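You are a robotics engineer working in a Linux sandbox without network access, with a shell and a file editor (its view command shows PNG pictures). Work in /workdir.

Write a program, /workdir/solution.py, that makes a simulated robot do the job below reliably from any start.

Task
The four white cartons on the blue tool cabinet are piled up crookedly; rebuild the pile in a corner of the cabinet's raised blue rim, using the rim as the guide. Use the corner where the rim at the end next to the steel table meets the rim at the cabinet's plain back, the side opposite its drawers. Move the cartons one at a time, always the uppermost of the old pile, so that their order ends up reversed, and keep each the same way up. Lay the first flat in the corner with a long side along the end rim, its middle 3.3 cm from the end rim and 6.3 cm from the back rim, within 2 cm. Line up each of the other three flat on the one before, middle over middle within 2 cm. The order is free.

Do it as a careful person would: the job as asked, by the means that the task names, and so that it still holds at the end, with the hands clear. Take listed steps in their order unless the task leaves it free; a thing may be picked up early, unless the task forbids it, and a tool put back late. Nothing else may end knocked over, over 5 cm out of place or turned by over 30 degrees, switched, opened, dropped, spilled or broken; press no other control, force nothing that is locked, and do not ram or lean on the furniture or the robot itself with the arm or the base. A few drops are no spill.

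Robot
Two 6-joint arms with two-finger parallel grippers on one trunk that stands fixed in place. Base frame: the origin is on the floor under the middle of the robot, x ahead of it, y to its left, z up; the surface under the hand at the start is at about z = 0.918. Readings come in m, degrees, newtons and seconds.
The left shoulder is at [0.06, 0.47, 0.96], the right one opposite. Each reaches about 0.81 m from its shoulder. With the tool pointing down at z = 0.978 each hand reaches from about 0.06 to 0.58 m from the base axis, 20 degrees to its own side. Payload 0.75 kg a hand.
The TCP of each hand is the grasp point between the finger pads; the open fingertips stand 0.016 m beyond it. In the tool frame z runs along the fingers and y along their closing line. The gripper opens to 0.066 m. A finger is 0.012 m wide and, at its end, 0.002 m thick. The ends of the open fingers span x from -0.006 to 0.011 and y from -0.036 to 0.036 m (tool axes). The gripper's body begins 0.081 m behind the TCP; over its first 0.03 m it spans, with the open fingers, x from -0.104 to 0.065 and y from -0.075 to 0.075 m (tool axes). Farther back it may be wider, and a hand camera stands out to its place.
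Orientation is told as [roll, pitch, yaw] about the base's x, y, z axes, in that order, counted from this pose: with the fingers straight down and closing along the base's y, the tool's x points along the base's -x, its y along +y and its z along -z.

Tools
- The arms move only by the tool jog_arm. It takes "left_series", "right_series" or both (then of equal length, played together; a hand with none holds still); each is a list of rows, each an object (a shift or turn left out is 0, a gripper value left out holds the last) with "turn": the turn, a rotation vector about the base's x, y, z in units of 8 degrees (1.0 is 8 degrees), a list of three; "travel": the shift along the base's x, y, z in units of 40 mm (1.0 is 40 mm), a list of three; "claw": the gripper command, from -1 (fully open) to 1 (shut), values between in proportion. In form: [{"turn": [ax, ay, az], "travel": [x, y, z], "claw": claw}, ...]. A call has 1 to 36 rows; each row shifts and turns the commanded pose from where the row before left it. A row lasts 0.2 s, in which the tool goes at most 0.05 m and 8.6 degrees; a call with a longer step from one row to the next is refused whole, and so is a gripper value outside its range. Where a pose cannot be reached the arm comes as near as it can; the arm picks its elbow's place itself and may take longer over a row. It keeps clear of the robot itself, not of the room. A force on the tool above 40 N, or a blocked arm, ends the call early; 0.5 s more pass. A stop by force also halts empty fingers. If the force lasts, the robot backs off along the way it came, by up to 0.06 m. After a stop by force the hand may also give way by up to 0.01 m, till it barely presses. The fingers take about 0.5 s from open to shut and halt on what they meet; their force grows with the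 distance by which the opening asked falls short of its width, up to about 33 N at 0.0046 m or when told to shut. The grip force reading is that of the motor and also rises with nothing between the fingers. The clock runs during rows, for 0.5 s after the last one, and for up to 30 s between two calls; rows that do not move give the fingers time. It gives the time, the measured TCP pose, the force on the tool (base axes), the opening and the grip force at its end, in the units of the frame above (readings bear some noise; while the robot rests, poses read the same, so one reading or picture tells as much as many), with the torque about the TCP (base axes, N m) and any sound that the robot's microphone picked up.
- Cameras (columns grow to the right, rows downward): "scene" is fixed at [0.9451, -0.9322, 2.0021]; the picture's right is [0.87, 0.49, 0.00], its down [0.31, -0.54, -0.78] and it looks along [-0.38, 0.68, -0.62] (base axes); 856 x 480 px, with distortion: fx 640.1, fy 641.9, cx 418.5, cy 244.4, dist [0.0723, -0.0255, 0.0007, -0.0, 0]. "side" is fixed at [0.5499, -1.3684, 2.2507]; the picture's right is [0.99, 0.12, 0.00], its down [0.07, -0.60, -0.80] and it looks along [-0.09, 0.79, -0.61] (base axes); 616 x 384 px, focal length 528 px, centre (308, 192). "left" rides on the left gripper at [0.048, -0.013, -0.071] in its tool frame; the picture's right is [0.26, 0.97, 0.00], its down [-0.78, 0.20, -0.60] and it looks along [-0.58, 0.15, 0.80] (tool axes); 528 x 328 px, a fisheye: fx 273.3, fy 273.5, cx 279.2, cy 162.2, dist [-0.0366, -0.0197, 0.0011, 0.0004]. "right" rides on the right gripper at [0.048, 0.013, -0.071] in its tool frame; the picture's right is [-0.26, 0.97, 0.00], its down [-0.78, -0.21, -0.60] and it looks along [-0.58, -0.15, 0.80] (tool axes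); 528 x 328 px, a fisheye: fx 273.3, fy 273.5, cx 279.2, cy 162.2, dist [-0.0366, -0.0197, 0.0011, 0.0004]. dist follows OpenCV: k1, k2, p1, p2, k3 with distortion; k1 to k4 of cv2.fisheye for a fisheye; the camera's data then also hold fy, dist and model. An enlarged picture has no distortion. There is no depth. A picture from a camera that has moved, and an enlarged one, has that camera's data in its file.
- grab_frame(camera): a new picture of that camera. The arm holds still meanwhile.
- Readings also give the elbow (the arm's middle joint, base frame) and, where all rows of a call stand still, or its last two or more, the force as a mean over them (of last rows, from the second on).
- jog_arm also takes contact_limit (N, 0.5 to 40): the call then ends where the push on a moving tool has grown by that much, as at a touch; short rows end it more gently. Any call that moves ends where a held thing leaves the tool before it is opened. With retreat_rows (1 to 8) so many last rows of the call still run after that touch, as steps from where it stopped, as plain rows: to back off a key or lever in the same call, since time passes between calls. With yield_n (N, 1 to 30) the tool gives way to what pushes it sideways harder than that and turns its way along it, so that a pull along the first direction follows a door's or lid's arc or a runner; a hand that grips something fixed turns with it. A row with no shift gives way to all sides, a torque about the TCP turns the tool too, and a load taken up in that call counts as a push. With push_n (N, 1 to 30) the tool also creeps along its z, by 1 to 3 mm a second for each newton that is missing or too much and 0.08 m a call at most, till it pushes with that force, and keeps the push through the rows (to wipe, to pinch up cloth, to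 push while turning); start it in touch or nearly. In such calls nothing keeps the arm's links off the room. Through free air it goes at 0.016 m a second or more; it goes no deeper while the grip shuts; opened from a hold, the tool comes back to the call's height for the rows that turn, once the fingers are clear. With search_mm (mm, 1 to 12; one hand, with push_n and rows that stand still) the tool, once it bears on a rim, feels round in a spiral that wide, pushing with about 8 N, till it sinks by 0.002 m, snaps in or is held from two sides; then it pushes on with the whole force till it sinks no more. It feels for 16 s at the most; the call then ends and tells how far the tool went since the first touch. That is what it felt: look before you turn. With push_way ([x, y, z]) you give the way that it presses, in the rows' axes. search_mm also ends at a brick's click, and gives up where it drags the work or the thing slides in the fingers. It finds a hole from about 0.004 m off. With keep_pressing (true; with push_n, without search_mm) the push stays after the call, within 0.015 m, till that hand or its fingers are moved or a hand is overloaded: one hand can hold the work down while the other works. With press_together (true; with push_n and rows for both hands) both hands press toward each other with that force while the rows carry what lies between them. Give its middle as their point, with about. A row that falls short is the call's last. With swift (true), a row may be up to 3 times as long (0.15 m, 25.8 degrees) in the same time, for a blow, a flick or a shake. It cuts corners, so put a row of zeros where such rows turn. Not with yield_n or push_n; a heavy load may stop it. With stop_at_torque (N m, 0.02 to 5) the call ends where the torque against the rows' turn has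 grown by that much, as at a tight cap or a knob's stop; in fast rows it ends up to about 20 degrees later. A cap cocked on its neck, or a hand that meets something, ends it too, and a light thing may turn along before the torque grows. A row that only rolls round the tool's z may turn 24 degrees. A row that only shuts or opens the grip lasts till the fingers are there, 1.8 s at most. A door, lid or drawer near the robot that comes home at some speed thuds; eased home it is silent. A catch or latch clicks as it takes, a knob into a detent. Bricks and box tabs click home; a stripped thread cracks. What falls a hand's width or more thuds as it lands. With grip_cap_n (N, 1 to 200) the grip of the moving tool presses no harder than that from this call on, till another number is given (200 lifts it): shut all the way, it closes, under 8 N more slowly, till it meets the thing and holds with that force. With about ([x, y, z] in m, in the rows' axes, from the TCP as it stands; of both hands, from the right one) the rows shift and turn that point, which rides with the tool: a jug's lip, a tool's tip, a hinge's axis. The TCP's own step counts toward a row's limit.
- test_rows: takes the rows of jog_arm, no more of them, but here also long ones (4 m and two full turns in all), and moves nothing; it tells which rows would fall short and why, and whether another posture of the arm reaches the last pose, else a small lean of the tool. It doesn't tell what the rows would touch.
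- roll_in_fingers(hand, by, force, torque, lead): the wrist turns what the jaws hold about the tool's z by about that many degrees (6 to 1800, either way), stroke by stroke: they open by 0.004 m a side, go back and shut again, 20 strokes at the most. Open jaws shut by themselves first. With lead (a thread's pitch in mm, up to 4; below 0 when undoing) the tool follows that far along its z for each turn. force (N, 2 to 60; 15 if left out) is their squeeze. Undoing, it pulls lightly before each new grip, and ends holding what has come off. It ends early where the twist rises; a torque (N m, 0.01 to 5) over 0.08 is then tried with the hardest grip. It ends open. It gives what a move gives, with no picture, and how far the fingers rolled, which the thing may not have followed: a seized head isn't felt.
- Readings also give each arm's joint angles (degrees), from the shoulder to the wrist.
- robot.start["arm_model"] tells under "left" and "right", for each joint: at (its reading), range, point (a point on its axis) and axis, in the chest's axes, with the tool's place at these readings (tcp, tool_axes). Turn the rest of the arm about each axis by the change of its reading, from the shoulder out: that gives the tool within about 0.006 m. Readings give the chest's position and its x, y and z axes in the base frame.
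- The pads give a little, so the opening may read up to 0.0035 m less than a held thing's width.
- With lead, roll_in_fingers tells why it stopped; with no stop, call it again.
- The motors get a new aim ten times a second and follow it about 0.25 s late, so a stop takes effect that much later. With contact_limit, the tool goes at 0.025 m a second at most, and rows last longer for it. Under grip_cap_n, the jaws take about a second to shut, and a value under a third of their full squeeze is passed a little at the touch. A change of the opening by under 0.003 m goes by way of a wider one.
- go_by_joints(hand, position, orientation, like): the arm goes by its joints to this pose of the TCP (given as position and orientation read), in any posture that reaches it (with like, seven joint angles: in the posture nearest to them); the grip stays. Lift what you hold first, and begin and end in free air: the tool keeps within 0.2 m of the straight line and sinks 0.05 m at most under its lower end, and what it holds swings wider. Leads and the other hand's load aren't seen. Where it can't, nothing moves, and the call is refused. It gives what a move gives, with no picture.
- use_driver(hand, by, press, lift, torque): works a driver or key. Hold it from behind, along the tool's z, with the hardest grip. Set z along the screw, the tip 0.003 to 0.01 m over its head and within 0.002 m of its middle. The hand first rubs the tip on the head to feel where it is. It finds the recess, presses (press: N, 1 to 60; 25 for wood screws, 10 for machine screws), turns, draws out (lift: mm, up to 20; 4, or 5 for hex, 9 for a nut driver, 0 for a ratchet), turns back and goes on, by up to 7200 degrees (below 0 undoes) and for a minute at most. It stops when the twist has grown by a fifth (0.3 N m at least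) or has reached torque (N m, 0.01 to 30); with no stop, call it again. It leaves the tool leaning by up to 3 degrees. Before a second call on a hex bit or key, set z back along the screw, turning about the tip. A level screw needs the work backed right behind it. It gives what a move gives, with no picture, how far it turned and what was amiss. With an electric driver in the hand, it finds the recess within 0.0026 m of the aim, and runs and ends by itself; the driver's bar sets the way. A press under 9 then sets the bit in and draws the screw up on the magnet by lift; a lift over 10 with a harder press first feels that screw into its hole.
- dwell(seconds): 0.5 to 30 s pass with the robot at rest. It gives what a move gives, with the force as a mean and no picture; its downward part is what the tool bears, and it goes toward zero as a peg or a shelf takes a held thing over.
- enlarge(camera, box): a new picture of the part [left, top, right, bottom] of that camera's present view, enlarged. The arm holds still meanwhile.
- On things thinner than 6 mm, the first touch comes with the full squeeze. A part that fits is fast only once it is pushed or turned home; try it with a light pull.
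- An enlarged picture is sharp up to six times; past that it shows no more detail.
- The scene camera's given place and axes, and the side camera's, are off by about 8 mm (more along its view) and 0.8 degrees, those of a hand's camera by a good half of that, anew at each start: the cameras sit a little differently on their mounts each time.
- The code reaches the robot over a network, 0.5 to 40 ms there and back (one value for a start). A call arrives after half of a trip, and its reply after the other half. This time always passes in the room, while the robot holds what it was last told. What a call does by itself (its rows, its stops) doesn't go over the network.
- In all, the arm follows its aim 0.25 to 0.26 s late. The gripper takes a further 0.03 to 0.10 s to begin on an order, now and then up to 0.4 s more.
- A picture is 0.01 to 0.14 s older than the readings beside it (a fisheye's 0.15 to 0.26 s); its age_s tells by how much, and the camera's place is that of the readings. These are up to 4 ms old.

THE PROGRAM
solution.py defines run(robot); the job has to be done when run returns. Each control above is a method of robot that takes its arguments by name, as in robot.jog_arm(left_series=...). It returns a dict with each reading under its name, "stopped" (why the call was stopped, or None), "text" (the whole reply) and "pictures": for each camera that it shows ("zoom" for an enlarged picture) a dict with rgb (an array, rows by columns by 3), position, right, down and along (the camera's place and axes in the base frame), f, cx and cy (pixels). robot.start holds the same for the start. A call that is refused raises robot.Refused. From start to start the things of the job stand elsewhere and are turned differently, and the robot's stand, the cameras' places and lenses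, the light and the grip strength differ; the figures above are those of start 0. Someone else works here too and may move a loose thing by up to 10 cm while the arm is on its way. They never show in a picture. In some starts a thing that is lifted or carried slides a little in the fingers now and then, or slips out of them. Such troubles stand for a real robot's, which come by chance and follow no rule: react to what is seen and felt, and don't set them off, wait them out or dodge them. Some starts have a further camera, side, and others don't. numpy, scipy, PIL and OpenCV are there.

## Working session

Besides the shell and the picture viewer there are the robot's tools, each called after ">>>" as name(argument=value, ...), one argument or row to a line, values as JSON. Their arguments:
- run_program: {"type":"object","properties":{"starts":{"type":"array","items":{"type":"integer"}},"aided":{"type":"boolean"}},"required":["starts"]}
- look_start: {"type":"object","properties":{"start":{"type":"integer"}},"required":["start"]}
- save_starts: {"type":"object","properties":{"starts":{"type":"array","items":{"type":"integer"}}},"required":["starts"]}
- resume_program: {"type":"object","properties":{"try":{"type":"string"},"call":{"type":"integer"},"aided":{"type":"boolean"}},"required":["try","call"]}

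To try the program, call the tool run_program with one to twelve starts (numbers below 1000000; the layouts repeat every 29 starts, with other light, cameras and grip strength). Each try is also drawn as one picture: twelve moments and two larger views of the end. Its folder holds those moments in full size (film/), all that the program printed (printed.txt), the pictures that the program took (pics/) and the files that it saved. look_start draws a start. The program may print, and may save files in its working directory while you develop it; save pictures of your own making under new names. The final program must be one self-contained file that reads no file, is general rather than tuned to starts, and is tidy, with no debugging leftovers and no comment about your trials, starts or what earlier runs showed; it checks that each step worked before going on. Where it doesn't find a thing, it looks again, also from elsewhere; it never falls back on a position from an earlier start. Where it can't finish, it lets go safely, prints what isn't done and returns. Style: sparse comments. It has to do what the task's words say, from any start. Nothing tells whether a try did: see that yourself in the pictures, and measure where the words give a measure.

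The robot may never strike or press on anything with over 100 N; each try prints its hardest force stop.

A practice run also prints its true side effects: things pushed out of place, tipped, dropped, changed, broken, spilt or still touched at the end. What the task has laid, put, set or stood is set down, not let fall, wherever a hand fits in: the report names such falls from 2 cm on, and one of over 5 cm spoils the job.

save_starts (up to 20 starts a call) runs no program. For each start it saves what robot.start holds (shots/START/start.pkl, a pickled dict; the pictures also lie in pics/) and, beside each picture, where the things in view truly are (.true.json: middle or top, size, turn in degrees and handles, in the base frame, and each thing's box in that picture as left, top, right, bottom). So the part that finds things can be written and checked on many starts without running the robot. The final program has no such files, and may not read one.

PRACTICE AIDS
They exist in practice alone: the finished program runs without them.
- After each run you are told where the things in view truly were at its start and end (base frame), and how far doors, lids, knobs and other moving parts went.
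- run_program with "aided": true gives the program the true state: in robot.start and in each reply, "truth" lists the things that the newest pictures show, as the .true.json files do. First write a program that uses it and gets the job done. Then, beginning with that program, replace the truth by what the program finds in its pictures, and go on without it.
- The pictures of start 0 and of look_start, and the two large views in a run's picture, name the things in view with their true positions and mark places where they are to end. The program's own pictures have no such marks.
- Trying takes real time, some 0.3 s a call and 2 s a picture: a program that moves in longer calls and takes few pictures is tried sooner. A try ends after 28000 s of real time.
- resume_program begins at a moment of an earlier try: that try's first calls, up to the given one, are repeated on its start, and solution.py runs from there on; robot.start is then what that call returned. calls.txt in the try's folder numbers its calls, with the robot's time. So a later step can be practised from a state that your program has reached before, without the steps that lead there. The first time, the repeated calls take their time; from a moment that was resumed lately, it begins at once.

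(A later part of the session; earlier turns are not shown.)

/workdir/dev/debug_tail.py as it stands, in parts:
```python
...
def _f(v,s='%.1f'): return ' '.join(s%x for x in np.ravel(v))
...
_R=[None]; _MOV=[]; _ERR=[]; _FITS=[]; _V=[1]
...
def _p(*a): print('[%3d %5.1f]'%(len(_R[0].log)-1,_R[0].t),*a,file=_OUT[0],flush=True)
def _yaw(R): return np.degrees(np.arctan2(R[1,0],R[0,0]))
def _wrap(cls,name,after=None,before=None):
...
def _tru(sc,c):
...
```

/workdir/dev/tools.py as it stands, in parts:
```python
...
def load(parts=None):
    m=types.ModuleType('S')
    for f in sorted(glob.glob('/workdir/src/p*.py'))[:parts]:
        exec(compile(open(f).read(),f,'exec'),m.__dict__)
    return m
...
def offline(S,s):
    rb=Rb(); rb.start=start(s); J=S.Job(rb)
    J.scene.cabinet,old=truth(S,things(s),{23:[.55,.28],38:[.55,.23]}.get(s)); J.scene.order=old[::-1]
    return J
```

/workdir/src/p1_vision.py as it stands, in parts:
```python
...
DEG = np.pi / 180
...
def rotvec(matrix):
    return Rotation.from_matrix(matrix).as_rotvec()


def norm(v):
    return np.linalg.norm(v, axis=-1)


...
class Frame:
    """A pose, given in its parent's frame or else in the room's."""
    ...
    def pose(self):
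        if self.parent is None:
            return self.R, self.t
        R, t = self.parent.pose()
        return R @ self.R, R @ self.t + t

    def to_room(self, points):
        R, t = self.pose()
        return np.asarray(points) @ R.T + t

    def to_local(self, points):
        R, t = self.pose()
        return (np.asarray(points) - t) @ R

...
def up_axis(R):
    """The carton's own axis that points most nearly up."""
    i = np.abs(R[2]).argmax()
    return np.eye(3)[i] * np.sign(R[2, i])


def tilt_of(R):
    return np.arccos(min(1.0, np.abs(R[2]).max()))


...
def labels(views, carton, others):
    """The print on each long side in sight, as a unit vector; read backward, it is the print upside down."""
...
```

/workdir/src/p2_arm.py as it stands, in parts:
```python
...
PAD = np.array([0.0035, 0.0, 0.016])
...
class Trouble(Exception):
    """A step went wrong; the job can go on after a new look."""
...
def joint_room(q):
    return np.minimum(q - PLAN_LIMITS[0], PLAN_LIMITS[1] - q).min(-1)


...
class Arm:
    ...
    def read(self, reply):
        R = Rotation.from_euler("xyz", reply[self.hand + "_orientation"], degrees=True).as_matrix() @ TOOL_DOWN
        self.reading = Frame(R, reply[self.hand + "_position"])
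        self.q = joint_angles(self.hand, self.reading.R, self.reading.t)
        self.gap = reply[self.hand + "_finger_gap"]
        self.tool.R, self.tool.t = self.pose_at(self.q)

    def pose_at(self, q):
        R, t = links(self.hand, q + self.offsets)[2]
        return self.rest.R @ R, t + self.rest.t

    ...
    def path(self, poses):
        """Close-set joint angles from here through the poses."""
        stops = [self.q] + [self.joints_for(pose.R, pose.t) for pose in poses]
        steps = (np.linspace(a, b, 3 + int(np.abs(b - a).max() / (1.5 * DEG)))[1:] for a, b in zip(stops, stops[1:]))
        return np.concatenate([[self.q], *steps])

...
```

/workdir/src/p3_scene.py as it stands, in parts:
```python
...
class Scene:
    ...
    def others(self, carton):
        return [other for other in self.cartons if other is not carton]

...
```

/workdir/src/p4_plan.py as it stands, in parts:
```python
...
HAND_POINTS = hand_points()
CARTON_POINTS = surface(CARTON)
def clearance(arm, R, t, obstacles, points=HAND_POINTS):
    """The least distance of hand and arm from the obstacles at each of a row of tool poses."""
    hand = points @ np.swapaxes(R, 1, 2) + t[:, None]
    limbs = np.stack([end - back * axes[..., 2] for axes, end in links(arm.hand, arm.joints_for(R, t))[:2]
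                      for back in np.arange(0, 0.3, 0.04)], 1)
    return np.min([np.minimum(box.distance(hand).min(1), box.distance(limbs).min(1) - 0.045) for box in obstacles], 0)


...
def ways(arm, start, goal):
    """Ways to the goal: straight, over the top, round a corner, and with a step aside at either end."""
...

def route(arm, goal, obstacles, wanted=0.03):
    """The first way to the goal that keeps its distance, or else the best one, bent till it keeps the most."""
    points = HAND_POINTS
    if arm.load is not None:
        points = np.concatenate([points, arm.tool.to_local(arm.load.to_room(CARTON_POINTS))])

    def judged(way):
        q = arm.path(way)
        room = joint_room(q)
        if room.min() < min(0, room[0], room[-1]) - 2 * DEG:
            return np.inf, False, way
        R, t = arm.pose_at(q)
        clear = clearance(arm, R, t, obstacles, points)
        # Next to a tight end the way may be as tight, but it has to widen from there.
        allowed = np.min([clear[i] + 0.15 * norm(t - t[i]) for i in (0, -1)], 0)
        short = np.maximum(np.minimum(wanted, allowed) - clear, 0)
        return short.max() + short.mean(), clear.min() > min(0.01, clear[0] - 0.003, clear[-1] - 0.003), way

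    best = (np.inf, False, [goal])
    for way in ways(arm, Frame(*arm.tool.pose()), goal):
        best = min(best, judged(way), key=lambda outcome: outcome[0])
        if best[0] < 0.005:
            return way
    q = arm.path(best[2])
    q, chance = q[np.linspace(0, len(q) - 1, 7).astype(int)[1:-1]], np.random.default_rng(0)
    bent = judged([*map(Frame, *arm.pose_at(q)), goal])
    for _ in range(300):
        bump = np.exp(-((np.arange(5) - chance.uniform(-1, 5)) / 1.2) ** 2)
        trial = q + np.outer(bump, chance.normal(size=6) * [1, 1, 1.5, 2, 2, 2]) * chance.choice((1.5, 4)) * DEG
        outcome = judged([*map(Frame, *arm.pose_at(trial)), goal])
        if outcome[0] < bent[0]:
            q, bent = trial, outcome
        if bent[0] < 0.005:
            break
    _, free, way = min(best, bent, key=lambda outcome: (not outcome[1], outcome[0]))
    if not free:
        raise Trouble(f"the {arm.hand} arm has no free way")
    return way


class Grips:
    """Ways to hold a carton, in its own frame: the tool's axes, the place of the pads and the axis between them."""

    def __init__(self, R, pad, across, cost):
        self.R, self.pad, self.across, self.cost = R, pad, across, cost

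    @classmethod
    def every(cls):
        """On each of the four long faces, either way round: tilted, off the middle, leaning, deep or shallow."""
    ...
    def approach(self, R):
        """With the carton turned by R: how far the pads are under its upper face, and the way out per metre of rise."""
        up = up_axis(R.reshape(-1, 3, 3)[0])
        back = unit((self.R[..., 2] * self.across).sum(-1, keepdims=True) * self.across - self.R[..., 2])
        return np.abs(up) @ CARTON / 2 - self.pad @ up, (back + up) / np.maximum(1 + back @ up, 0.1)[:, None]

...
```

```bash
cd /workdir; cat src/p5_job.py; cat dev/debug_tail.py; cat dev/tools.py dev/t_plan.py
```

```text
RIM_GAP = 0.007
MOST_MOVES = 10
MOST_TROUBLES = 14


def matches(carton, goal, metres, degrees):
    skew = np.arcsin(min(1.0, abs(carton.R[:, 0] @ goal.R[:, 1])))
    return carton.R[2, 2] > np.cos(3 * DEG) and norm(carton.t - goal.t) < metres and skew < degrees * DEG


class Job:
    def __init__(self, robot):
        self.arms = [Arm(robot, hand) for hand in HANDS]
        self.scene = Scene(robot, self.arms)
        self.active = None
        self.laid = set()
        self.moves = Counter()

    def goal(self, level):
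        """Where this carton belongs: on the one before, and of such places the nearest to the corner's."""
        goal = self.scene.corner(level)
        if level:
            over = self.scene.order[level - 1].t + EZ * CARTON[2]
            goal.t = over + limited((goal.t - over) * [1, 1, 0], 0.003)
        return goal

    def finished(self):
        """How many cartons, from the lowest up, are where they belong."""
        done = (carton in self.laid and carton not in self.scene.lost and matches(carton, self.goal(level), 0.014, 8)
                for level, carton in enumerate(self.scene.order))
        return sum(itertools.takewhile(bool, done))

    def travel(self, arm, pose):
        obstacles = self.scene.obstacles(arm.load) + [box for other in self.arms if other is not arm for box in other.boxes()]
        arm.follow(route(arm, pose, obstacles), 0.04 if arm.load is None else 0.025)

    def use(self, arm):
        """One arm at a time is over the cabinet; the other waits near its shoulder."""
        if self.active not in (None, arm):
            self.travel(self.active, parking(self.active))
        self.active = arm

    def hand_view(self, arm, pose):
        """A view from this pose with camera and tool fixed by the pictures, if that works out."""
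        self.use(arm)
        self.travel(arm, pose)
        view = arm.calibrate() if arm.mount is None else arm.look()
        if view is None or (self.scene.order and not self.scene.place_tool(arm, view)):
            return []
        view.camera.attach(None)
        return [view]

    def prepare(self, arm, target):
        """Finds how the hand camera and the tool truly sit."""
        poses = [pose for pitch in (45, 60) for pose in lookouts(arm, target, self.scene.obstacles(), pitch * DEG)[:2]]
        if not any(self.hand_view(arm, pose) for pose in poses):
            raise Trouble(f"the {arm.hand} hand's camera could not be lined up")

    def look_around(self, find, what):
        """Tries to find things with the fixed cameras, then also with a hand's camera from one place after another."""
        if find([]):
            return
        for choice, arm in itertools.product((0, 2, 5), self.arms):
            target = np.array([0.5, 0.15, MAT_Z])
            if self.scene.order:
                target = self.scene.cabinet.t + [0, 0.5, 0] * (self.scene.lost[0].t - self.scene.cabinet.t)
            for pose in lookouts(arm, target, self.scene.obstacles(), None if arm.mount else 45 * DEG)[choice:choice + 1]:
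                if find(self.hand_view(arm, pose)):
                    return
        raise Halt(f"{what} could not be found")

    def pick(self, arm, grip, carton):
        scene = self.scene
        self.travel(arm, raised(arm, grip.on(carton, HOVER), 0))
        scene.watch(arm, carton)
        for _ in range(3):
            arm.settle(grip.on(carton, ENTRY), 0.005)
            scene.watch(arm, carton, rough=False)
            entry = grip.on(carton, ENTRY)
            if norm(entry.t - arm.tool.t) < 0.007 and norm(rotvec(entry.R @ arm.tool.R.T)) < 2.5 * DEG:
                break
        else:
            raise Trouble("the fingers do not line up with the carton")
        (depth,), (away,) = grip.approach(carton.R)
        away, up = carton.R @ away, carton.R @ up_axis(carton.R)
        for above in (0.006, -0.006, *np.arange(-0.022, 0.006 - depth, -0.016), None, None):
            if (arm.tool.t - grip.on(carton, above).t) @ up > 0.003:
                arm.centre_on(carton, grip.across[0], 0.001 if above and above > -0.01 else 0.002)
                arm.shift(away * ((grip.on(carton, above).t - arm.tool.t) @ up), 0.006)
        scene.watch(arm, carton, rough=False)
        if (arm.tool.t - grip.on(carton).t) @ up > 0.007:
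            raise Trouble("the fingers did not get round the carton")
        arm.centre_on(carton, grip.across[0], 0.002)
        self.laid.discard(carton)
        arm.set_claw(1.0)
        if not -0.008 < arm.gap - CARTON @ np.abs(grip.across[0]) < 0.003:
            raise Trouble("the fingers missed the carton")
        across = carton.R @ grip.across[0]
        carton.t = carton.t + across * ((arm.tool.to_room(PAD) - carton.t) @ across)
        carton.attach(arm.tool)
        arm.load = carton
        arm.follow([raised(arm, arm.tool, LIFT)], 0.012)
        scene.watch_load(arm)

    def holding(self, arm, target, shift):
        """The tool pose that puts the held carton at the target's pose, shifted."""
        pose = Grips.present(arm).on(target)
        if (joint_room(arm.joints_for(pose.R, pose.t)) < -9 * DEG
                or not Grips.present(arm).fit(arm, target, self.scene.obstacles(arm.load), -0.003)[0]):
            raise Trouble("the carton has slid too far in the fingers")
        return Frame(pose.R, pose.t + shift)

    def place(self, arm, target, in_corner=False):
        scene, carton = self.scene, arm.load
        aside = scene.cabinet.R @ np.array([RIM_GAP, RIM_GAP, 0]) * in_corner
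        self.travel(arm, raised(arm, self.holding(arm, target, aside), LIFT))
        scene.watch_load(arm, close_ups=True)
        for _ in range(3):
            arm.settle(self.holding(arm, target, aside + EZ * 0.014), 0.004)
            scene.watch_load(arm, close_ups=in_corner)
            R, t = carton.pose()
            if norm((target.t + aside - t)[:2]) < 0.004 and norm(rotvec(target.R @ R.T)) < 2.5 * DEG:
                break
        if in_corner:
            arm.follow([self.holding(arm, target, aside + EZ * 0.003)], 0.006)
            arm.follow([self.holding(arm, target, -0.2 * aside + EZ * 0.002)], 0.004)
        grip = Grips.present(arm)
        self.set_down(arm, carton.pose()[1][2] - target.t[2])
        carton.R, carton.t[2] = levelled(carton.R), target.t[2]
        (depth,), (away,) = grip.approach(carton.R)
        out = [Frame(arm.tool.R, arm.tool.t + carton.R @ away * (depth + above)) for above in (-0.005, ENTRY, HOVER)]
        arm.follow([*out[:2], raised(arm, out[2], 0)], 0.012)
        scene.watch(arm, carton, close_ups=True)

    def set_down(self, arm, drop):
        """Lowers the held carton by drop and on till the arm stops following, then opens the fingers."""
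        arm.shift(-EZ * (max(drop, 0) + 0.002), 0.005)
        for _ in range(6):
            before = arm.tool.t[2]
            arm.shift(-EZ * 0.004, 0.005)
            if before - arm.tool.t[2] < 0.002:
                break
        arm.let_go()
        arm.set_claw(-1.0)

    def put_aside(self, arm):
        """Sets the held carton on a free spot of the mat, lying as it does now."""
        scene, grip = self.scene, Grips.present(arm)
        spots = free_spots(scene, arm.load, levelled(arm.load.pose()[0]))
        move = best_spot(spots, [(arm, grip, grip.strain(arm, *spots[:2]))], scene.obstacles(arm.load))
        if move is None:
            raise Halt("there is no room to set a carton down")
        self.place(arm, move[-1])

    def withdraw(self):
        """Empties the working hand and takes it out of the way."""
        arm = self.active
        if arm is None:
            return
        if arm.load is not None and arm.holds():
            self.put_aside(arm)
        elif arm.load is not None:
            self.scene.lost.append(arm.let_go())
        if arm.holds() and arm.gap < OPEN_GAP - 0.002:
            arm.set_claw(-1.0)
        if arm.tool.t[2] < MAT_Z + 0.25:
            arm.follow([raised(arm, arm.tool, 0.05)], 0.015)
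        if arm.gap < OPEN_GAP - 0.002:
            arm.set_claw(-1.0)
        self.use(None)

    def next_move(self):
        """The carton to move next and its goal; one that is only in the way has none."""
        scene, level = self.scene, self.finished()
        carton, goal = scene.order[level], self.goal(level)
        in_way = scene.cover(carton) or [other for other in scene.order[level + 1:]
                                         if goal.distance(other.to_room(CARTON_POINTS)).min() < 0.008]
        while in_way:
            carton, goal = in_way[0], None
            in_way = scene.cover(carton)
        return carton, goal

    def step(self):
        scene = self.scene
        carton, goal = self.next_move()
        if self.moves[carton] == MOST_MOVES:
            raise Halt("a carton will not stay where it is put")
        detour = 4.0 * 3 ** self.moves[carton]
        arm, grip, target = plan_move(scene, carton, goal, detour)
        while not arm.sightings:
            self.prepare(arm, carton.t)
            arm, grip, target = plan_move(scene, carton, goal, detour)
        self.use(arm)
        self.pick(arm, grip, carton)
        self.moves[carton] += 1
        final = goal is not None and norm(target.t - goal.t) < 1e-6
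        self.place(arm, target, final and carton is scene.order[0])
        if final and (matches(carton, goal, 0.009, 5) or self.moves[carton] > 4):
            self.laid.add(carton)

    def work(self):
        for arm in self.arms:
            arm.follow([parking(arm)])
        self.look_around(self.scene.survey, "the pile")
        sure = True
        for _ in range(MOST_TROUBLES):
            try:
                while not sure or self.finished() < 4:
                    if sure:
                        self.step()
                        sure = self.finished() < 4
                    else:
                        self.withdraw()
                        self.look_around(self.scene.search, "a carton")
                        sure = True
                self.use(None)
                return
            except Trouble as trouble:
                print(f"Looking again, since {trouble}.")
                sure = False
        raise Halt("too much went wrong")

    def give_up(self):
        """Sets down what is held and draws the hand back, as far as that can be done."""
        arm = self.active
        for _ in range(3):
            try:
                return self.withdraw()
            except (Trouble, Halt):
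                if arm.load is not None and arm.holds():
                    with contextlib.suppress(Trouble):
                        R, t = arm.load.pose()
                        floor = max([MAT_Z] + [other.t[2] + half_height(other.R) for other in self.scene.others(arm.load)
                                               if other.distance(np.r_[t[:2], other.t[2]]) < 0.03])
                        self.set_down(arm, t[2] - half_height(R) - floor)


def run(robot):
    job = Job(robot)
    try:
        job.work()
        print("Done: the four cartons are piled in the corner.")
    except (Trouble, Halt, robot.Refused) as reason:
        print(f"Not done: {reason}. Only {job.finished()} of the four cartons are piled in the corner.")
        with contextlib.suppress(robot.Refused):
            job.give_up()


# ---- debug wrapper (development only) ----
import pickle as _pk, time as _tm, traceback as _tb
def _f(v,s='%.1f'): return ' '.join(s%x for x in np.ravel(v))
class _Rec:
    def __init__(s,robot):
        s._r=robot; s.start=robot.start; s.Refused=robot.Refused; s.log=[('start',{},s._strip(robot.start))]; s.t=0; s.truth=None
    def _strip(s,r):
        r=dict(r); r['pictures']={k:{a:b for a,b in v.items() if a!='rgb'} for k,v in (r.get('pictures') or {}).items()}; return r
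    def __getattr__(s,n):
        def call(**k):
            r=getattr(s._r,n)(**k); s.log.append((n,k,s._strip(r))); s.t=r.get('time_s',s.t)
            if r.get('truth'): s.truth=r['truth']
            if r.get('stopped') or 'sound' in r.get('text','').lower() or 'thud' in r.get('text','').lower(): _p('!!',n,r.get('stopped'),'|',r['text'][:400].replace('\n',' / '))
            return r
        return call
_R=[None]; _MOV=[]; _ERR=[]; _FITS=[]; _V=[1]
_OUT=[None]
def _p(*a): print('[%3d %5.1f]'%(len(_R[0].log)-1,_R[0].t),*a,file=_OUT[0],flush=True)
def _yaw(R): return np.degrees(np.arctan2(R[1,0],R[0,0]))
def _wrap(cls,name,after=None,before=None):
    old=getattr(cls,name) if not isinstance(cls,dict) else cls[name]
    def new(*a,**k):
        t0=_tm.process_time(); b=before(*a,**k) if before else None
        try: r=old(*a,**k)
        except Exception as e:
            if after: after(e,b,_tm.process_time()-t0,*a,**k)
            raise
        if after: after(r,b,_tm.process_time()-t0,*a,**k)
        return r
    if isinstance(cls,dict): cls[name]=new
    else: setattr(cls,name,new)
_wrap(Fit,'refine',lambda r,b,dt,s,*a,**k:_FITS.append(s) if (not _FITS or _FITS[-1] is not s) else None)
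def _mv(r,b,dt,s,poses,pace=0):
    _MOV.append((s.hand,b[0],s.q.copy(),s.joints_for(poses[-1].R,poses[-1].t),s.aim.R,s.aim.t,poses[-1].t-b[1],s.tool.t-poses[-1].t,s.load is not None,b[2]))
    if _V[0]>1: _p('   follow',s.hand,'by',_f((poses[-1].t-b[1])*1000,'%.0f'),'miss',_f((s.tool.t-poses[-1].t)*1000),'rot',_f(rotvec(s.tool.R@poses[-1].R.T)/DEG),'bend %.0f'%(s.q[2]/DEG),'n',len(poses))
_wrap(Arm,'follow',_mv,lambda s,*a,**k:(s.q.copy(),s.tool.t.copy(),__import__('sys')._getframe(2).f_code.co_name))
def _tru(sc,c):
    T=_R[0].truth
    if not T: return ''
    T=T['things'] if isinstance(T,dict) else T
    cab=[x['top'] for x in T if x['name']=='tool cabinet top']
    if cab: _R[0].cab=np.array(cab[0])
    cs=[x for x in T if 'carton' in x['name']]
    if not cs or 'cab' not in _R[0].__dict__: return ''
    R,t=c.pose(); l=sc.cabinet.to_local(t)
    x=min(cs,key=lambda x:norm(np.array(x['centre'])-_R[0].cab-l))
    return 'vs truth '+_f((l-(np.array(x['centre'])-_R[0].cab))*1000)+' yaw %.1f tilt %.1f/%s'%((_yaw(sc.cabinet.R.T@R)-x['yaw']-90+90)%180-90,tilt_of(R)/DEG,x['tilt'])
def _sup(sc,f):
    vs=[]
    for s,_ in f.matches:
        if s.view not in vs: vs.append(s.view)
    return ' | '.join(' '.join('%d/%d'%(100*f.support(o,v)[0],f.support(o,v)[1]) for o in [sc.cabinet]+sc.cartons) for v in vs)
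def _seen(name):
    def after(r,b,dt,sc,*a,**k):
        arm=[x for x in a if isinstance(x,Arm)]; c=[x for x in a if isinstance(x,Box)] or ([arm[0].load] if arm and arm[0].load is not None else sc.cartons[-1:])
        m=name+(' FAIL' if isinstance(r,Exception) or r is False else '')+' %.1fs '%dt
        if _FITS and sc.cabinet is not None: m+=_sup(sc,_FITS[-1])
        if arm:
            e=arm[0].error; m+='  err '+_f(e.t*1000)+' r '+_f(rotvec(e.R)/DEG)
            _ERR.append((name,arm[0].hand,arm[0].q.copy(),arm[0].reading.R,e.R,e.t,arm[0].load is not None))
        if c: m+='  '+_tru(sc,c[0])
        _p(m)
        if name=='survey' and sc.cabinet is not None:
            _p('  cab',_f(sc.cabinet.t,'%.3f'),'%.1f'%_yaw(sc.cabinet.R))
            for c in sc.old: _p('  ',_f(c.t,'%.3f'),'%.1f'%_yaw(c.R),_tru(sc,c))
        if _HOOK[0]: _HOOK[0](name,sc,_FITS[:])
        del _FITS[:]
    return after
_HOOK=[None]
for _n in ('survey','place_tool','confirm','watch','watch_load','search'):
    if hasattr(Scene,_n): _wrap(Scene,_n,_seen(_n))
def _cal(r,b,dt,s):
    f=_FITS[-1]; _p('calibrate',s.hand,'%.2f/%d'%f.support(s.tool),_f(f.x*f.sigma*([1000]*3+[57.3]*3)))
_wrap(Arm,'calibrate',_cal)
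def _pl(r,b,dt,sc,c,g,*a):
    if isinstance(r,Exception): return
    _p('PLAN %.1fs'%dt,r[0].hand,'grip',_f(r[1].table[0]*[57.3,1000,57.3],'%.0f'),'from',_f(r[2].t,'%.3f'),'%.0f'%_yaw(r[2].R),'to',_f(r[3].t,'%.3f'),'%.0f'%_yaw(r[3].R),'direct' if norm(r[3].t-g.t)<1e-6 else 'RELAY')
_wrap(globals(),'plan_move',_pl)
_wrap(Arm,'set_claw',lambda r,b,dt,s,c:_p('claw',c,'gap %.4f'%s.gap))
_wrap(Arm,'centre_on',lambda r,b,dt,s,*a:_p('   centred %.1f mm in %d'%(r*1000,len(_R[0].log)-b)) if _V[0]>1 and not isinstance(r,Exception) else None,lambda *a:len(_R[0].log))
_run=run
def run(robot):
    _R[0]=_Rec(robot); _V[0]=VERBOSE; _w=_tm.time()
    if getattr(robot,'replay',False) is not True: _OUT[0]=open('dbg.txt','w')
    try: _run(_R[0])
    except Exception as e: _p(_tb.format_exc()[-1500:]); print('CRASH',repr(e))
    _p('END cpu %.0f wall %.0f'%(_tm.process_time(),_tm.time()-_w),_tm.ctime())
    if getattr(robot,'replay',False) is not True:
        _pk.dump({'log':_R[0].log,'mov':_MOV,'err':_ERR},open('rec.pkl','wb'))
import sys,pickle,json,glob,cv2,numpy as np,importlib.util,types
sys.path.insert(0,'/workdir')
def load(parts=None):
    m=types.ModuleType('S')
    for f in sorted(glob.glob('/workdir/src/p*.py'))[:parts]:
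        exec(compile(open(f).read(),f,'exec'),m.__dict__)
    return m
def fmt(v,s='%6.1f'): return ' '.join(s%x for x in np.ravel(v))
def draw(view,fit=None,samples=None,scale=1,gamma=0.8):
    im=(255*(view.rgb[:,:,::-1]/255.)**gamma).astype(np.uint8)
    im=cv2.resize(im,None,fx=scale,fy=scale,interpolation=cv2.INTER_CUBIC)
    ms=fit.matches if fit else [(s,np.ones(len(s.uv))) for s in samples]
    for s,hit in ms:
        if s.view is view:
            for uv,h,k in zip(s.uv,hit,s.kind):
                c=(0,0,255) if h<0.2 else [(0,255,0),(0,200,255),(255,255,0)][k]
                cv2.circle(im,tuple(np.rint(((uv+.5)*scale-.5)*4).astype(int)),4,c,-1,cv2.LINE_AA,2)
    return im
def sheet(ims,cols,name,width=None):
    h=max(i.shape[0] for i in ims);w=max(i.shape[1] for i in ims)
    c=np.zeros((h*((len(ims)+cols-1)//cols),w*cols,3),np.uint8)
    for n,i in enumerate(ims): c[n//cols*h:n//cols*h+i.shape[0],n%cols*w:n%cols*w+i.shape[1]]=i
    if width: c=cv2.resize(c,None,fx=width/c.shape[1],fy=width/c.shape[1],interpolation=cv2.INTER_AREA)
    cv2.imwrite('/workdir/view/'+name,c)
def label(im,t): cv2.putText(im,str(t),(5,18),0,0.55,(0,255,255),2); return im
def start(s): return pickle.load(open(f'/workdir/shots/{s}/start.pkl','rb'))
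def things(s):
    t=[]
    for f in glob.glob(f'/workdir/shots/{s}/pics/*.true.json'): t+=json.load(open(f))['things']
    return t
def truth(S,t,cab=None):
    c={tuple(x['centre']):x for x in t if 'carton' in x['name']}
    top=([x['top'] for x in t if x['name']=='tool cabinet top'] or [cab])[0]
    return S.Cabinet(top[0],top[1],0),[S.Box(S.CARTON,S.turn(S.EZ*np.radians(x['yaw']+90)),x['centre']) for x in sorted(c.values(),key=lambda x:x['centre'][2])]
def camframe(S,p): return S.Frame(np.array([p['right'],p['down'],p['along']]).T,p['position'])

def gripinfo(S,g,R):
    up=S.up_axis(R); return '%.0f/%.0f/%.0f/%.0f'%(np.degrees(np.arctan2(-g.R[0,:,0]@up,-g.R[0,:,2]@up)),1000*g.pad[0,0]*np.sign(g.R[0,0,0]),np.degrees(np.arcsin(g.R[0,:,2]@g.across[0])),1000*g.approach(R)[0][0])
def lie(S,R):
    u=S.up_axis(R); return 'E' if u[0] else 'S' if u[1] else 'U' if u[2]>0 else 'D'
class Rb: pass
def put(S,a,p):
    a.reading=p; a.q=S.joint_angles(a.hand,p.R,p.t); a.tool.R,a.tool.t=a.pose_at(a.q)
def dry(S,J,limit=12):
    """Plans the rest of the job offline."""
    sc=J.scene; out=[]
    for a in J.arms: put(S,a,S.parking(a))
    try:
      while J.finished()<4 and len(out)<limit:
        c,g=J.next_move()
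        a,gr,tg=S.plan_move(sc,c,g,4*3**J.moves[c]); J.moves[c]+=1
        for o in J.arms:
            if o is not a: put(S,o,S.parking(o))
        b1=a.joints_for(gr.on(c).R,gr.on(c).t)[2]*57.3; b2=a.joints_for(gr.on(tg).R,gr.on(tg).t)[2]*57.3
        fin=g is not None and S.norm(tg.t-g.t)<1e-6
        out.append('%s%s(%d,%d)%s'%(a.hand[0].upper(),gripinfo(S,gr,c.R),b1,b2,';' if fin else '>'+lie(S,tg.R)))
        S.route(a,S.raised(a,gr.on(c,S.HOVER),0),sc.obstacles())
        put(S,a,gr.on(c)); c.attach(a.tool); a.load=c; put(S,a,S.raised(a,a.tool,S.LIFT))
        S.route(a,S.raised(a,J.holding(a,tg,0),S.LIFT),sc.obstacles(c))
        a.let_go(); c.R,c.t=tg.R,tg.t; put(S,a,S.raised(a,gr.on(tg,S.HOVER),0)); S.route(a,S.parking(a),sc.obstacles())
        if fin: J.laid.add(c)
    except (S.Trouble,S.Halt) as e: out.append(repr(e))
    return out
def offline(S,s):
    rb=Rb(); rb.start=start(s); J=S.Job(rb)
    J.scene.cabinet,old=truth(S,things(s),{23:[.55,.28],38:[.55,.23]}.get(s)); J.scene.order=old[::-1]
    return J
from dev.tools import *
import time
S=load()
for s in map(int,sys.argv[1:]):
    t0=time.time(); print(s,' '.join(dry(S,offline(S,s))),'%.0fs'%(time.time()-t0),flush=True)
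```

```bash
cd /workdir; python3 - <<'E'
import re
s=open('src/p4_plan.py').read()
old=s[s.index('def route('):s.index('class Grips')]
new='''def route(arm, goal, obstacles, wanted=0.03):
    """The first way to the goal that keeps its distance, or else the best one, bent till it keeps the most."""
    points = HAND_POINTS
    if arm.load is not None:
        points = np.concatenate([points, arm.tool.to_local(arm.load.to_room(CARTON_POINTS))])

    def judged(way):
        q = arm.path(way)
        room = joint_room(q)
        if room.min() < min(0, room[0], room[-1]) - 2 * DEG:
            return np.inf, np.inf, False, way
        R, t = arm.pose_at(q)
        clear = clearance(arm, R, t, obstacles, points)
        # Next to a tight end the way may be as tight, but it has to widen from there.
        allowed = np.min([clear[i] + 0.15 * norm(t - t[i]) for i in (0, -1)], 0)
        short = np.maximum(np.minimum(wanted, allowed) - clear, 0)
        short = short.max() + short.mean()
        free = clear.min() > min(0.01, clear[0] - 0.003, clear[-1] - 0.003)
        return short + 0.02 * norm(np.diff(t, axis=0)).sum(), short, free, way

    best = (np.inf, np.inf, False, [goal])
    for way in ways(arm, Frame(*arm.tool.pose()), goal):
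        outcome = judged(way)
        if outcome[1] < 0.005:
            return way
        best = min(best, outcome, key=lambda outcome: outcome[0])
    q = arm.path(best[-1])
    q, chance = q[np.linspace(0, len(q) - 1, 7).astype(int)[1:-1]], np.random.default_rng(0)
    bent = judged([*map(Frame, *arm.pose_at(q)), goal])
    for _ in range(300):
        bump = np.exp(-((np.arange(5) - chance.uniform(-1, 5)) / 1.2) ** 2)
        trial = q + np.outer(bump, chance.normal(size=6) * [1, 1, 1.5, 2, 2, 2]) * chance.choice((1.5, 4)) * DEG
        outcome = judged([*map(Frame, *arm.pose_at(trial)), goal])
        if outcome[0] < bent[0]:
            q, bent = trial, outcome
        if bent[1] < 0.005:
            break
    *_, free, way = min(best, bent, key=lambda outcome: (not outcome[2], outcome[0]))
    if not free:
        raise Trouble(f"the {arm.hand} arm has no free way")
    return way


'''
open('src/p4_plan.py','w').write(s.replace(old,new))
E
cat > dev/t_route.py <<'E'
from dev.tools import *
import time
S=load()
old=S.route
def route(arm,goal,obs,*a):
    t0=time.time(); w=old(arm,goal,obs,*a)
    R,t=arm.pose_at(arm.path(w)); pts=S.HAND_POINTS
    if arm.load is not None: pts=np.concatenate([pts,arm.tool.to_local(arm.load.to_room(S.CARTON_POINTS))])
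    c=S.clearance(arm,R,t,obs,pts); L=S.norm(np.diff(t,axis=0)).sum()
    m=''
    if arm.load is not None:
        lc=R@arm.load.t+t; loc=CAB[0].to_local(lc); m='load: inside %.0f mm, max bottom height %.0f'%(1000*(S.MAT/2-np.abs(loc[:,:2])).min(),1000*(loc[:,2].max()-0.02))
    if len(w)==6 or arm.load is not None or ALL: print('   ',arm.hand,'n',len(w),'len %.2f direct %.2f clear %.0f (%.0f,%.0f) zmax %.2f xmin %.2f %.1fs'%(L,S.norm(t[0]-t[-1]),1000*c.min(),1000*c[0],1000*c[-1],t[:,2].max(),t[:,0].min(),time.time()-t0),m)
    return w
S.route=route; CAB=[0]; ALL=0
for s in map(int,sys.argv[1:]):
    J=offline(S,s); CAB[0]=J.scene.cabinet
    print(s,' '.join(dry(S,J)),flush=True)
E
./py dev/t_route.py 5 20 0 4
```

```text
    right n 3 len 0.36 direct 0.20 clear 20 (30,20) zmax 1.09 xmin 0.28 0.8s load: inside 13 mm, max bottom height 164
    right n 3 len 0.19 direct 0.15 clear 25 (30,26) zmax 1.03 xmin 0.34 0.1s load: inside 33 mm, max bottom height 110
    right n 3 len 0.20 direct 0.16 clear 25 (26,30) zmax 1.04 xmin 0.34 0.1s load: inside 33 mm, max bottom height 119
    right n 6 len 0.47 direct 0.19 clear 14 (14,30) zmax 1.15 xmin 0.36 6.5s load: inside 33 mm, max bottom height 219
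5 R50/0/0/15(44,89); R35/0/0/21(51,79); R35/0/5/21(39,79); R20/-20/5/21(35,60);
    right n 3 len 0.36 direct 0.20 clear 19 (30,19) zmax 1.09 xmin 0.27 0.7s load: inside 13 mm, max bottom height 165
    right n 3 len 0.19 direct 0.15 clear 26 (30,26) zmax 1.03 xmin 0.34 0.1s load: inside 33 mm, max bottom height 110
    right n 3 len 0.20 direct 0.16 clear 26 (26,30) zmax 1.04 xmin 0.34 0.1s load: inside 33 mm, max bottom height 119
    right n 6 len 0.37 direct 0.19 clear 13 (13,30) zmax 1.13 xmin 0.36 5.2s load: inside 33 mm, max bottom height 200
20 R45/10/0/15(42,88); R35/0/0/21(52,79); R35/0/5/21(40,79); R20/-20/5/21(36,60);
    left n 3 len 0.47 direct 0.37 clear 21 (30,21) zmax 1.09 xmin 0.33 0.1s load: inside 33 mm, max bottom height 157
    left n 1 len 0.36 direct 0.35 clear 26 (30,30) zmax 1.03 xmin 0.34 0.0s load: inside 33 mm, max bottom height 110
    left n 3 len 0.41 direct 0.35 clear 28 (30,30) zmax 1.03 xmin 0.34 0.1s load: inside 33 mm, max bottom height 110
    left n 3 len 0.49 direct 0.37 clear 30 (30,30) zmax 1.08 xmin 0.33 0.1s load: inside 33 mm, max bottom height 160
0 L25/0/0/15(77,51); L30/0/0/21(87,50); L35/0/0/21(100,47); L45/0/0/21(110,48);
    left n 3 len 0.41 direct 0.25 clear 30 (30,30) zmax 1.10 xmin 0.44 0.2s load: inside 60 mm, max bottom height 180
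    right n 3 len 0.22 direct 0.16 clear 21 (30,21) zmax 0.99 xmin 0.44 0.2s load: inside 33 mm, max bottom height 60
    left n 3 len 0.41 direct 0.20 clear 30 (30,30) zmax 1.09 xmin 0.45 0.3s load: inside 67 mm, max bottom height 170
    right n 3 len 0.29 direct 0.20 clear 30 (30,30) zmax 1.02 xmin 0.44 0.2s load: inside 33 mm, max bottom height 100
    left n 3 len 0.30 direct 0.20 clear 30 (30,30) zmax 1.02 xmin 0.46 0.1s load: inside 86 mm, max bottom height 100
    right n 3 len 0.33 direct 0.21 clear 30 (30,30) zmax 1.06 xmin 0.43 0.2s load: inside 33 mm, max bottom height 140
    left n 3 len 0.23 direct 0.17 clear 30 (30,30) zmax 0.98 xmin 0.47 0.2s load: inside 86 mm, max bottom height 60
    right n 3 len 0.38 direct 0.25 clear 30 (30,30) zmax 1.10 xmin 0.43 0.2s load: inside 33 mm, max bottom height 180
4 L35/0/0/21(46,48)>U R30/0/0/15(44,88); L40/0/0/21(51,49)>U R35/0/0/21(49,88); L30/0/0/21(55,52)>U R40/0/0/21(46,87); L25/0/0/21(50,47)>U R40/0/0/21(45,82);
```

```bash
cd /workdir; python3 - <<'E'
s=open('dev/debug_tail.py').read()
s=s.replace("""            e=arm[0].error; m+='  err '+_f(e.t*1000)+' r '+_f(rotvec(e.R)/DEG)
            _ERR.append((name,arm[0].hand,arm[0].q.copy(),arm[0].reading.R,e.R,e.t,arm[0].load is not None))""",
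"""            e=Frame(arm[0].tool.R@arm[0].reading.R.T,arm[0].tool.t-arm[0].reading.t); m+='  err '+_f(e.t*1000)+' r '+_f(rotvec(e.R)/DEG)
            _ERR.append((name,arm[0].hand,arm[0].q.copy(),arm[0].reading.R,e.R,e.t,arm[0].load is not None))""")
s=s.replace("""        if name=='survey' and sc.cabinet is not None:
            _p('  cab',_f(sc.cabinet.t,'%.3f'),'%.1f'%_yaw(sc.cabinet.R))
            for c in sc.old: _p('  ',_f(c.t,'%.3f'),'%.1f'%_yaw(c.R),_tru(sc,c))""",
"""        if name in('survey','search') and sc.cabinet is not None:
            _p('  cab',_f(sc.cabinet.t,'%.3f'),'%.1f'%_yaw(sc.cabinet.R))
            for c in sc.order: _p('  ',_f(c.t,'%.3f'),'%.1f'%_yaw(c.R),_lie(c.R),'LOST' if c in sc.lost else '',_tru(sc,c))""")
s=s.replace("def _tru(sc,c):","def _lie(R):\n    u=up_axis(R); return ('E' if u[0] else 'S' if u[1] else 'U' if u[2]>0 else 'D')+('' if tilt_of(R)<0.01 else '~%.0f'%(tilt_of(R)/DEG))\ndef _tru(sc,c):")
a=s.index("def _pl("); b=s.index("_wrap(globals(),'plan_move'")
s=s[:a]+'''def _gi(g,R):
    up=up_axis(R); return '%.0f/%.0f/%.0f/%.0f'%(np.degrees(np.arctan2(-g.R[0,:,0]@up,-g.R[0,:,2]@up)),1000*g.pad[0,0]*np.sign(g.R[0,0,0]),np.degrees(np.arcsin(g.R[0,:,2]@g.across[0])),1000*g.approach(R)[0][0])
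def _pl(r,b,dt,sc,c,g,*a):
    if isinstance(r,Exception): return _p('PLAN FAIL',r)
    _p('PLAN %.1fs'%dt,'#%d'%sc.order.index(c),r[0].hand,'grip',_gi(r[1],c.R),'from',_f(c.t,'%.3f'),'%.0f'%_yaw(c.R),_lie(c.R),'to',_f(r[2].t,'%.3f'),'%.0f'%_yaw(r[2].R),_lie(r[2].R),'direct' if g is not None and norm(r[2].t-g.t)<1e-6 else 'RELAY')
'''+s[b:]
a=s.index("_wrap(Arm,'centre_on'"); b=s.index("_run=run")
s=s[:a]+'''_wrap(Arm,'centre_on',lambda r,b,dt,s,c,ax,tol:_p('   centred %.1f mm in %d'%(1000*(s.tool.to_room(PAD)-c.t)@(c.R@ax),len(_R[0].log)-b)) if _V[0]>1 and not isinstance(r,Exception) else None,lambda *a:len(_R[0].log))
def _rl(r,b,dt,sc,c,views):
    if sc.label is not None: _p('   label',_f([l@sc.label for l in labels(views,c,sc.others(c))],'%.2f'),_lie(c.R),'FLIPPED' if c.R[:,2]@b<0 else '')
_wrap(Scene,'read_label',_rl,lambda sc,c,v:c.R[:,2].copy())
_wrap(Trouble,'__init__',lambda r,b,dt,s,*a:_p('TROUBLE',*a))
_wrap(Halt,'__init__',lambda r,b,dt,s,*a:_p('HALT',*a))
'''+s[b:]
open('dev/debug_tail.py','w').write(s)
E
cat dev/replay.py; ./build 2; ls runs | tail -12
```

```text
"""Replays a recorded run through the current sources as far as the calls agree in kind."""
from dev.tools import *
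import os,re
from PIL import Image
class Diverged(BaseException): pass
class Fake:
    replay=True
    class Refused(Exception): pass
    def __init__(s,run):
        s.dir=glob.glob(f'/workdir/runs/{run}*')[0]
        s.log=pickle.load(open(s.dir+'/rec.pkl','rb'))['log']; s.i=0
        s.files={}
        for f in sorted(glob.glob(s.dir+'/pics/*.json')):
            if 'true' in f: continue
            s.files.setdefault(re.sub(r'^\d+_','',os.path.basename(f))[:-5],[]).append(f[:-5]+'.png')
        s.used={}
        s.paths={}
        for i,(n,k,r) in enumerate(s.log):
            for c in r['pictures']:
                j=s.used.get(c,0); s.used[c]=j+1
                s.paths[i,c]=s.files[c][j] if j<len(s.files[c]) else None
        s.start=s.reply(0)
    def reply(s,i):
        r=dict(s.log[i][2]); r['pictures']={c:dict(p,rgb=np.array(Image.open(s.paths[i,c]).convert('RGB'))) for c,p in r['pictures'].items()}
        return r
    def __getattr__(s,n):
        def call(**k):
            s.i+=1
            if s.i>=len(s.log) or s.log[s.i][0]!=n: raise Diverged((s.i,n,s.log[s.i][0] if s.i<len(s.log) else None))
            return s.reply(s.i)
        return call
def debug_module(src=None,verbose=1):
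    if src:
        m=types.ModuleType('S'); exec(compile(open(src).read(),src,'exec'),m.__dict__); m.VERBOSE=verbose; return m
    m=load(); m.VERBOSE=verbose
    exec(compile(open('/workdir/dev/debug_tail.py').read(),'/workdir/dev/debug_tail.py','exec'),m.__dict__)
    return m
1631 solution.py
008_start5
009_start10
009_start2
009_start26
010_start1
010_start26
010_start3
010_start4
010_start6
010_start7
010_start8
010_start9
```

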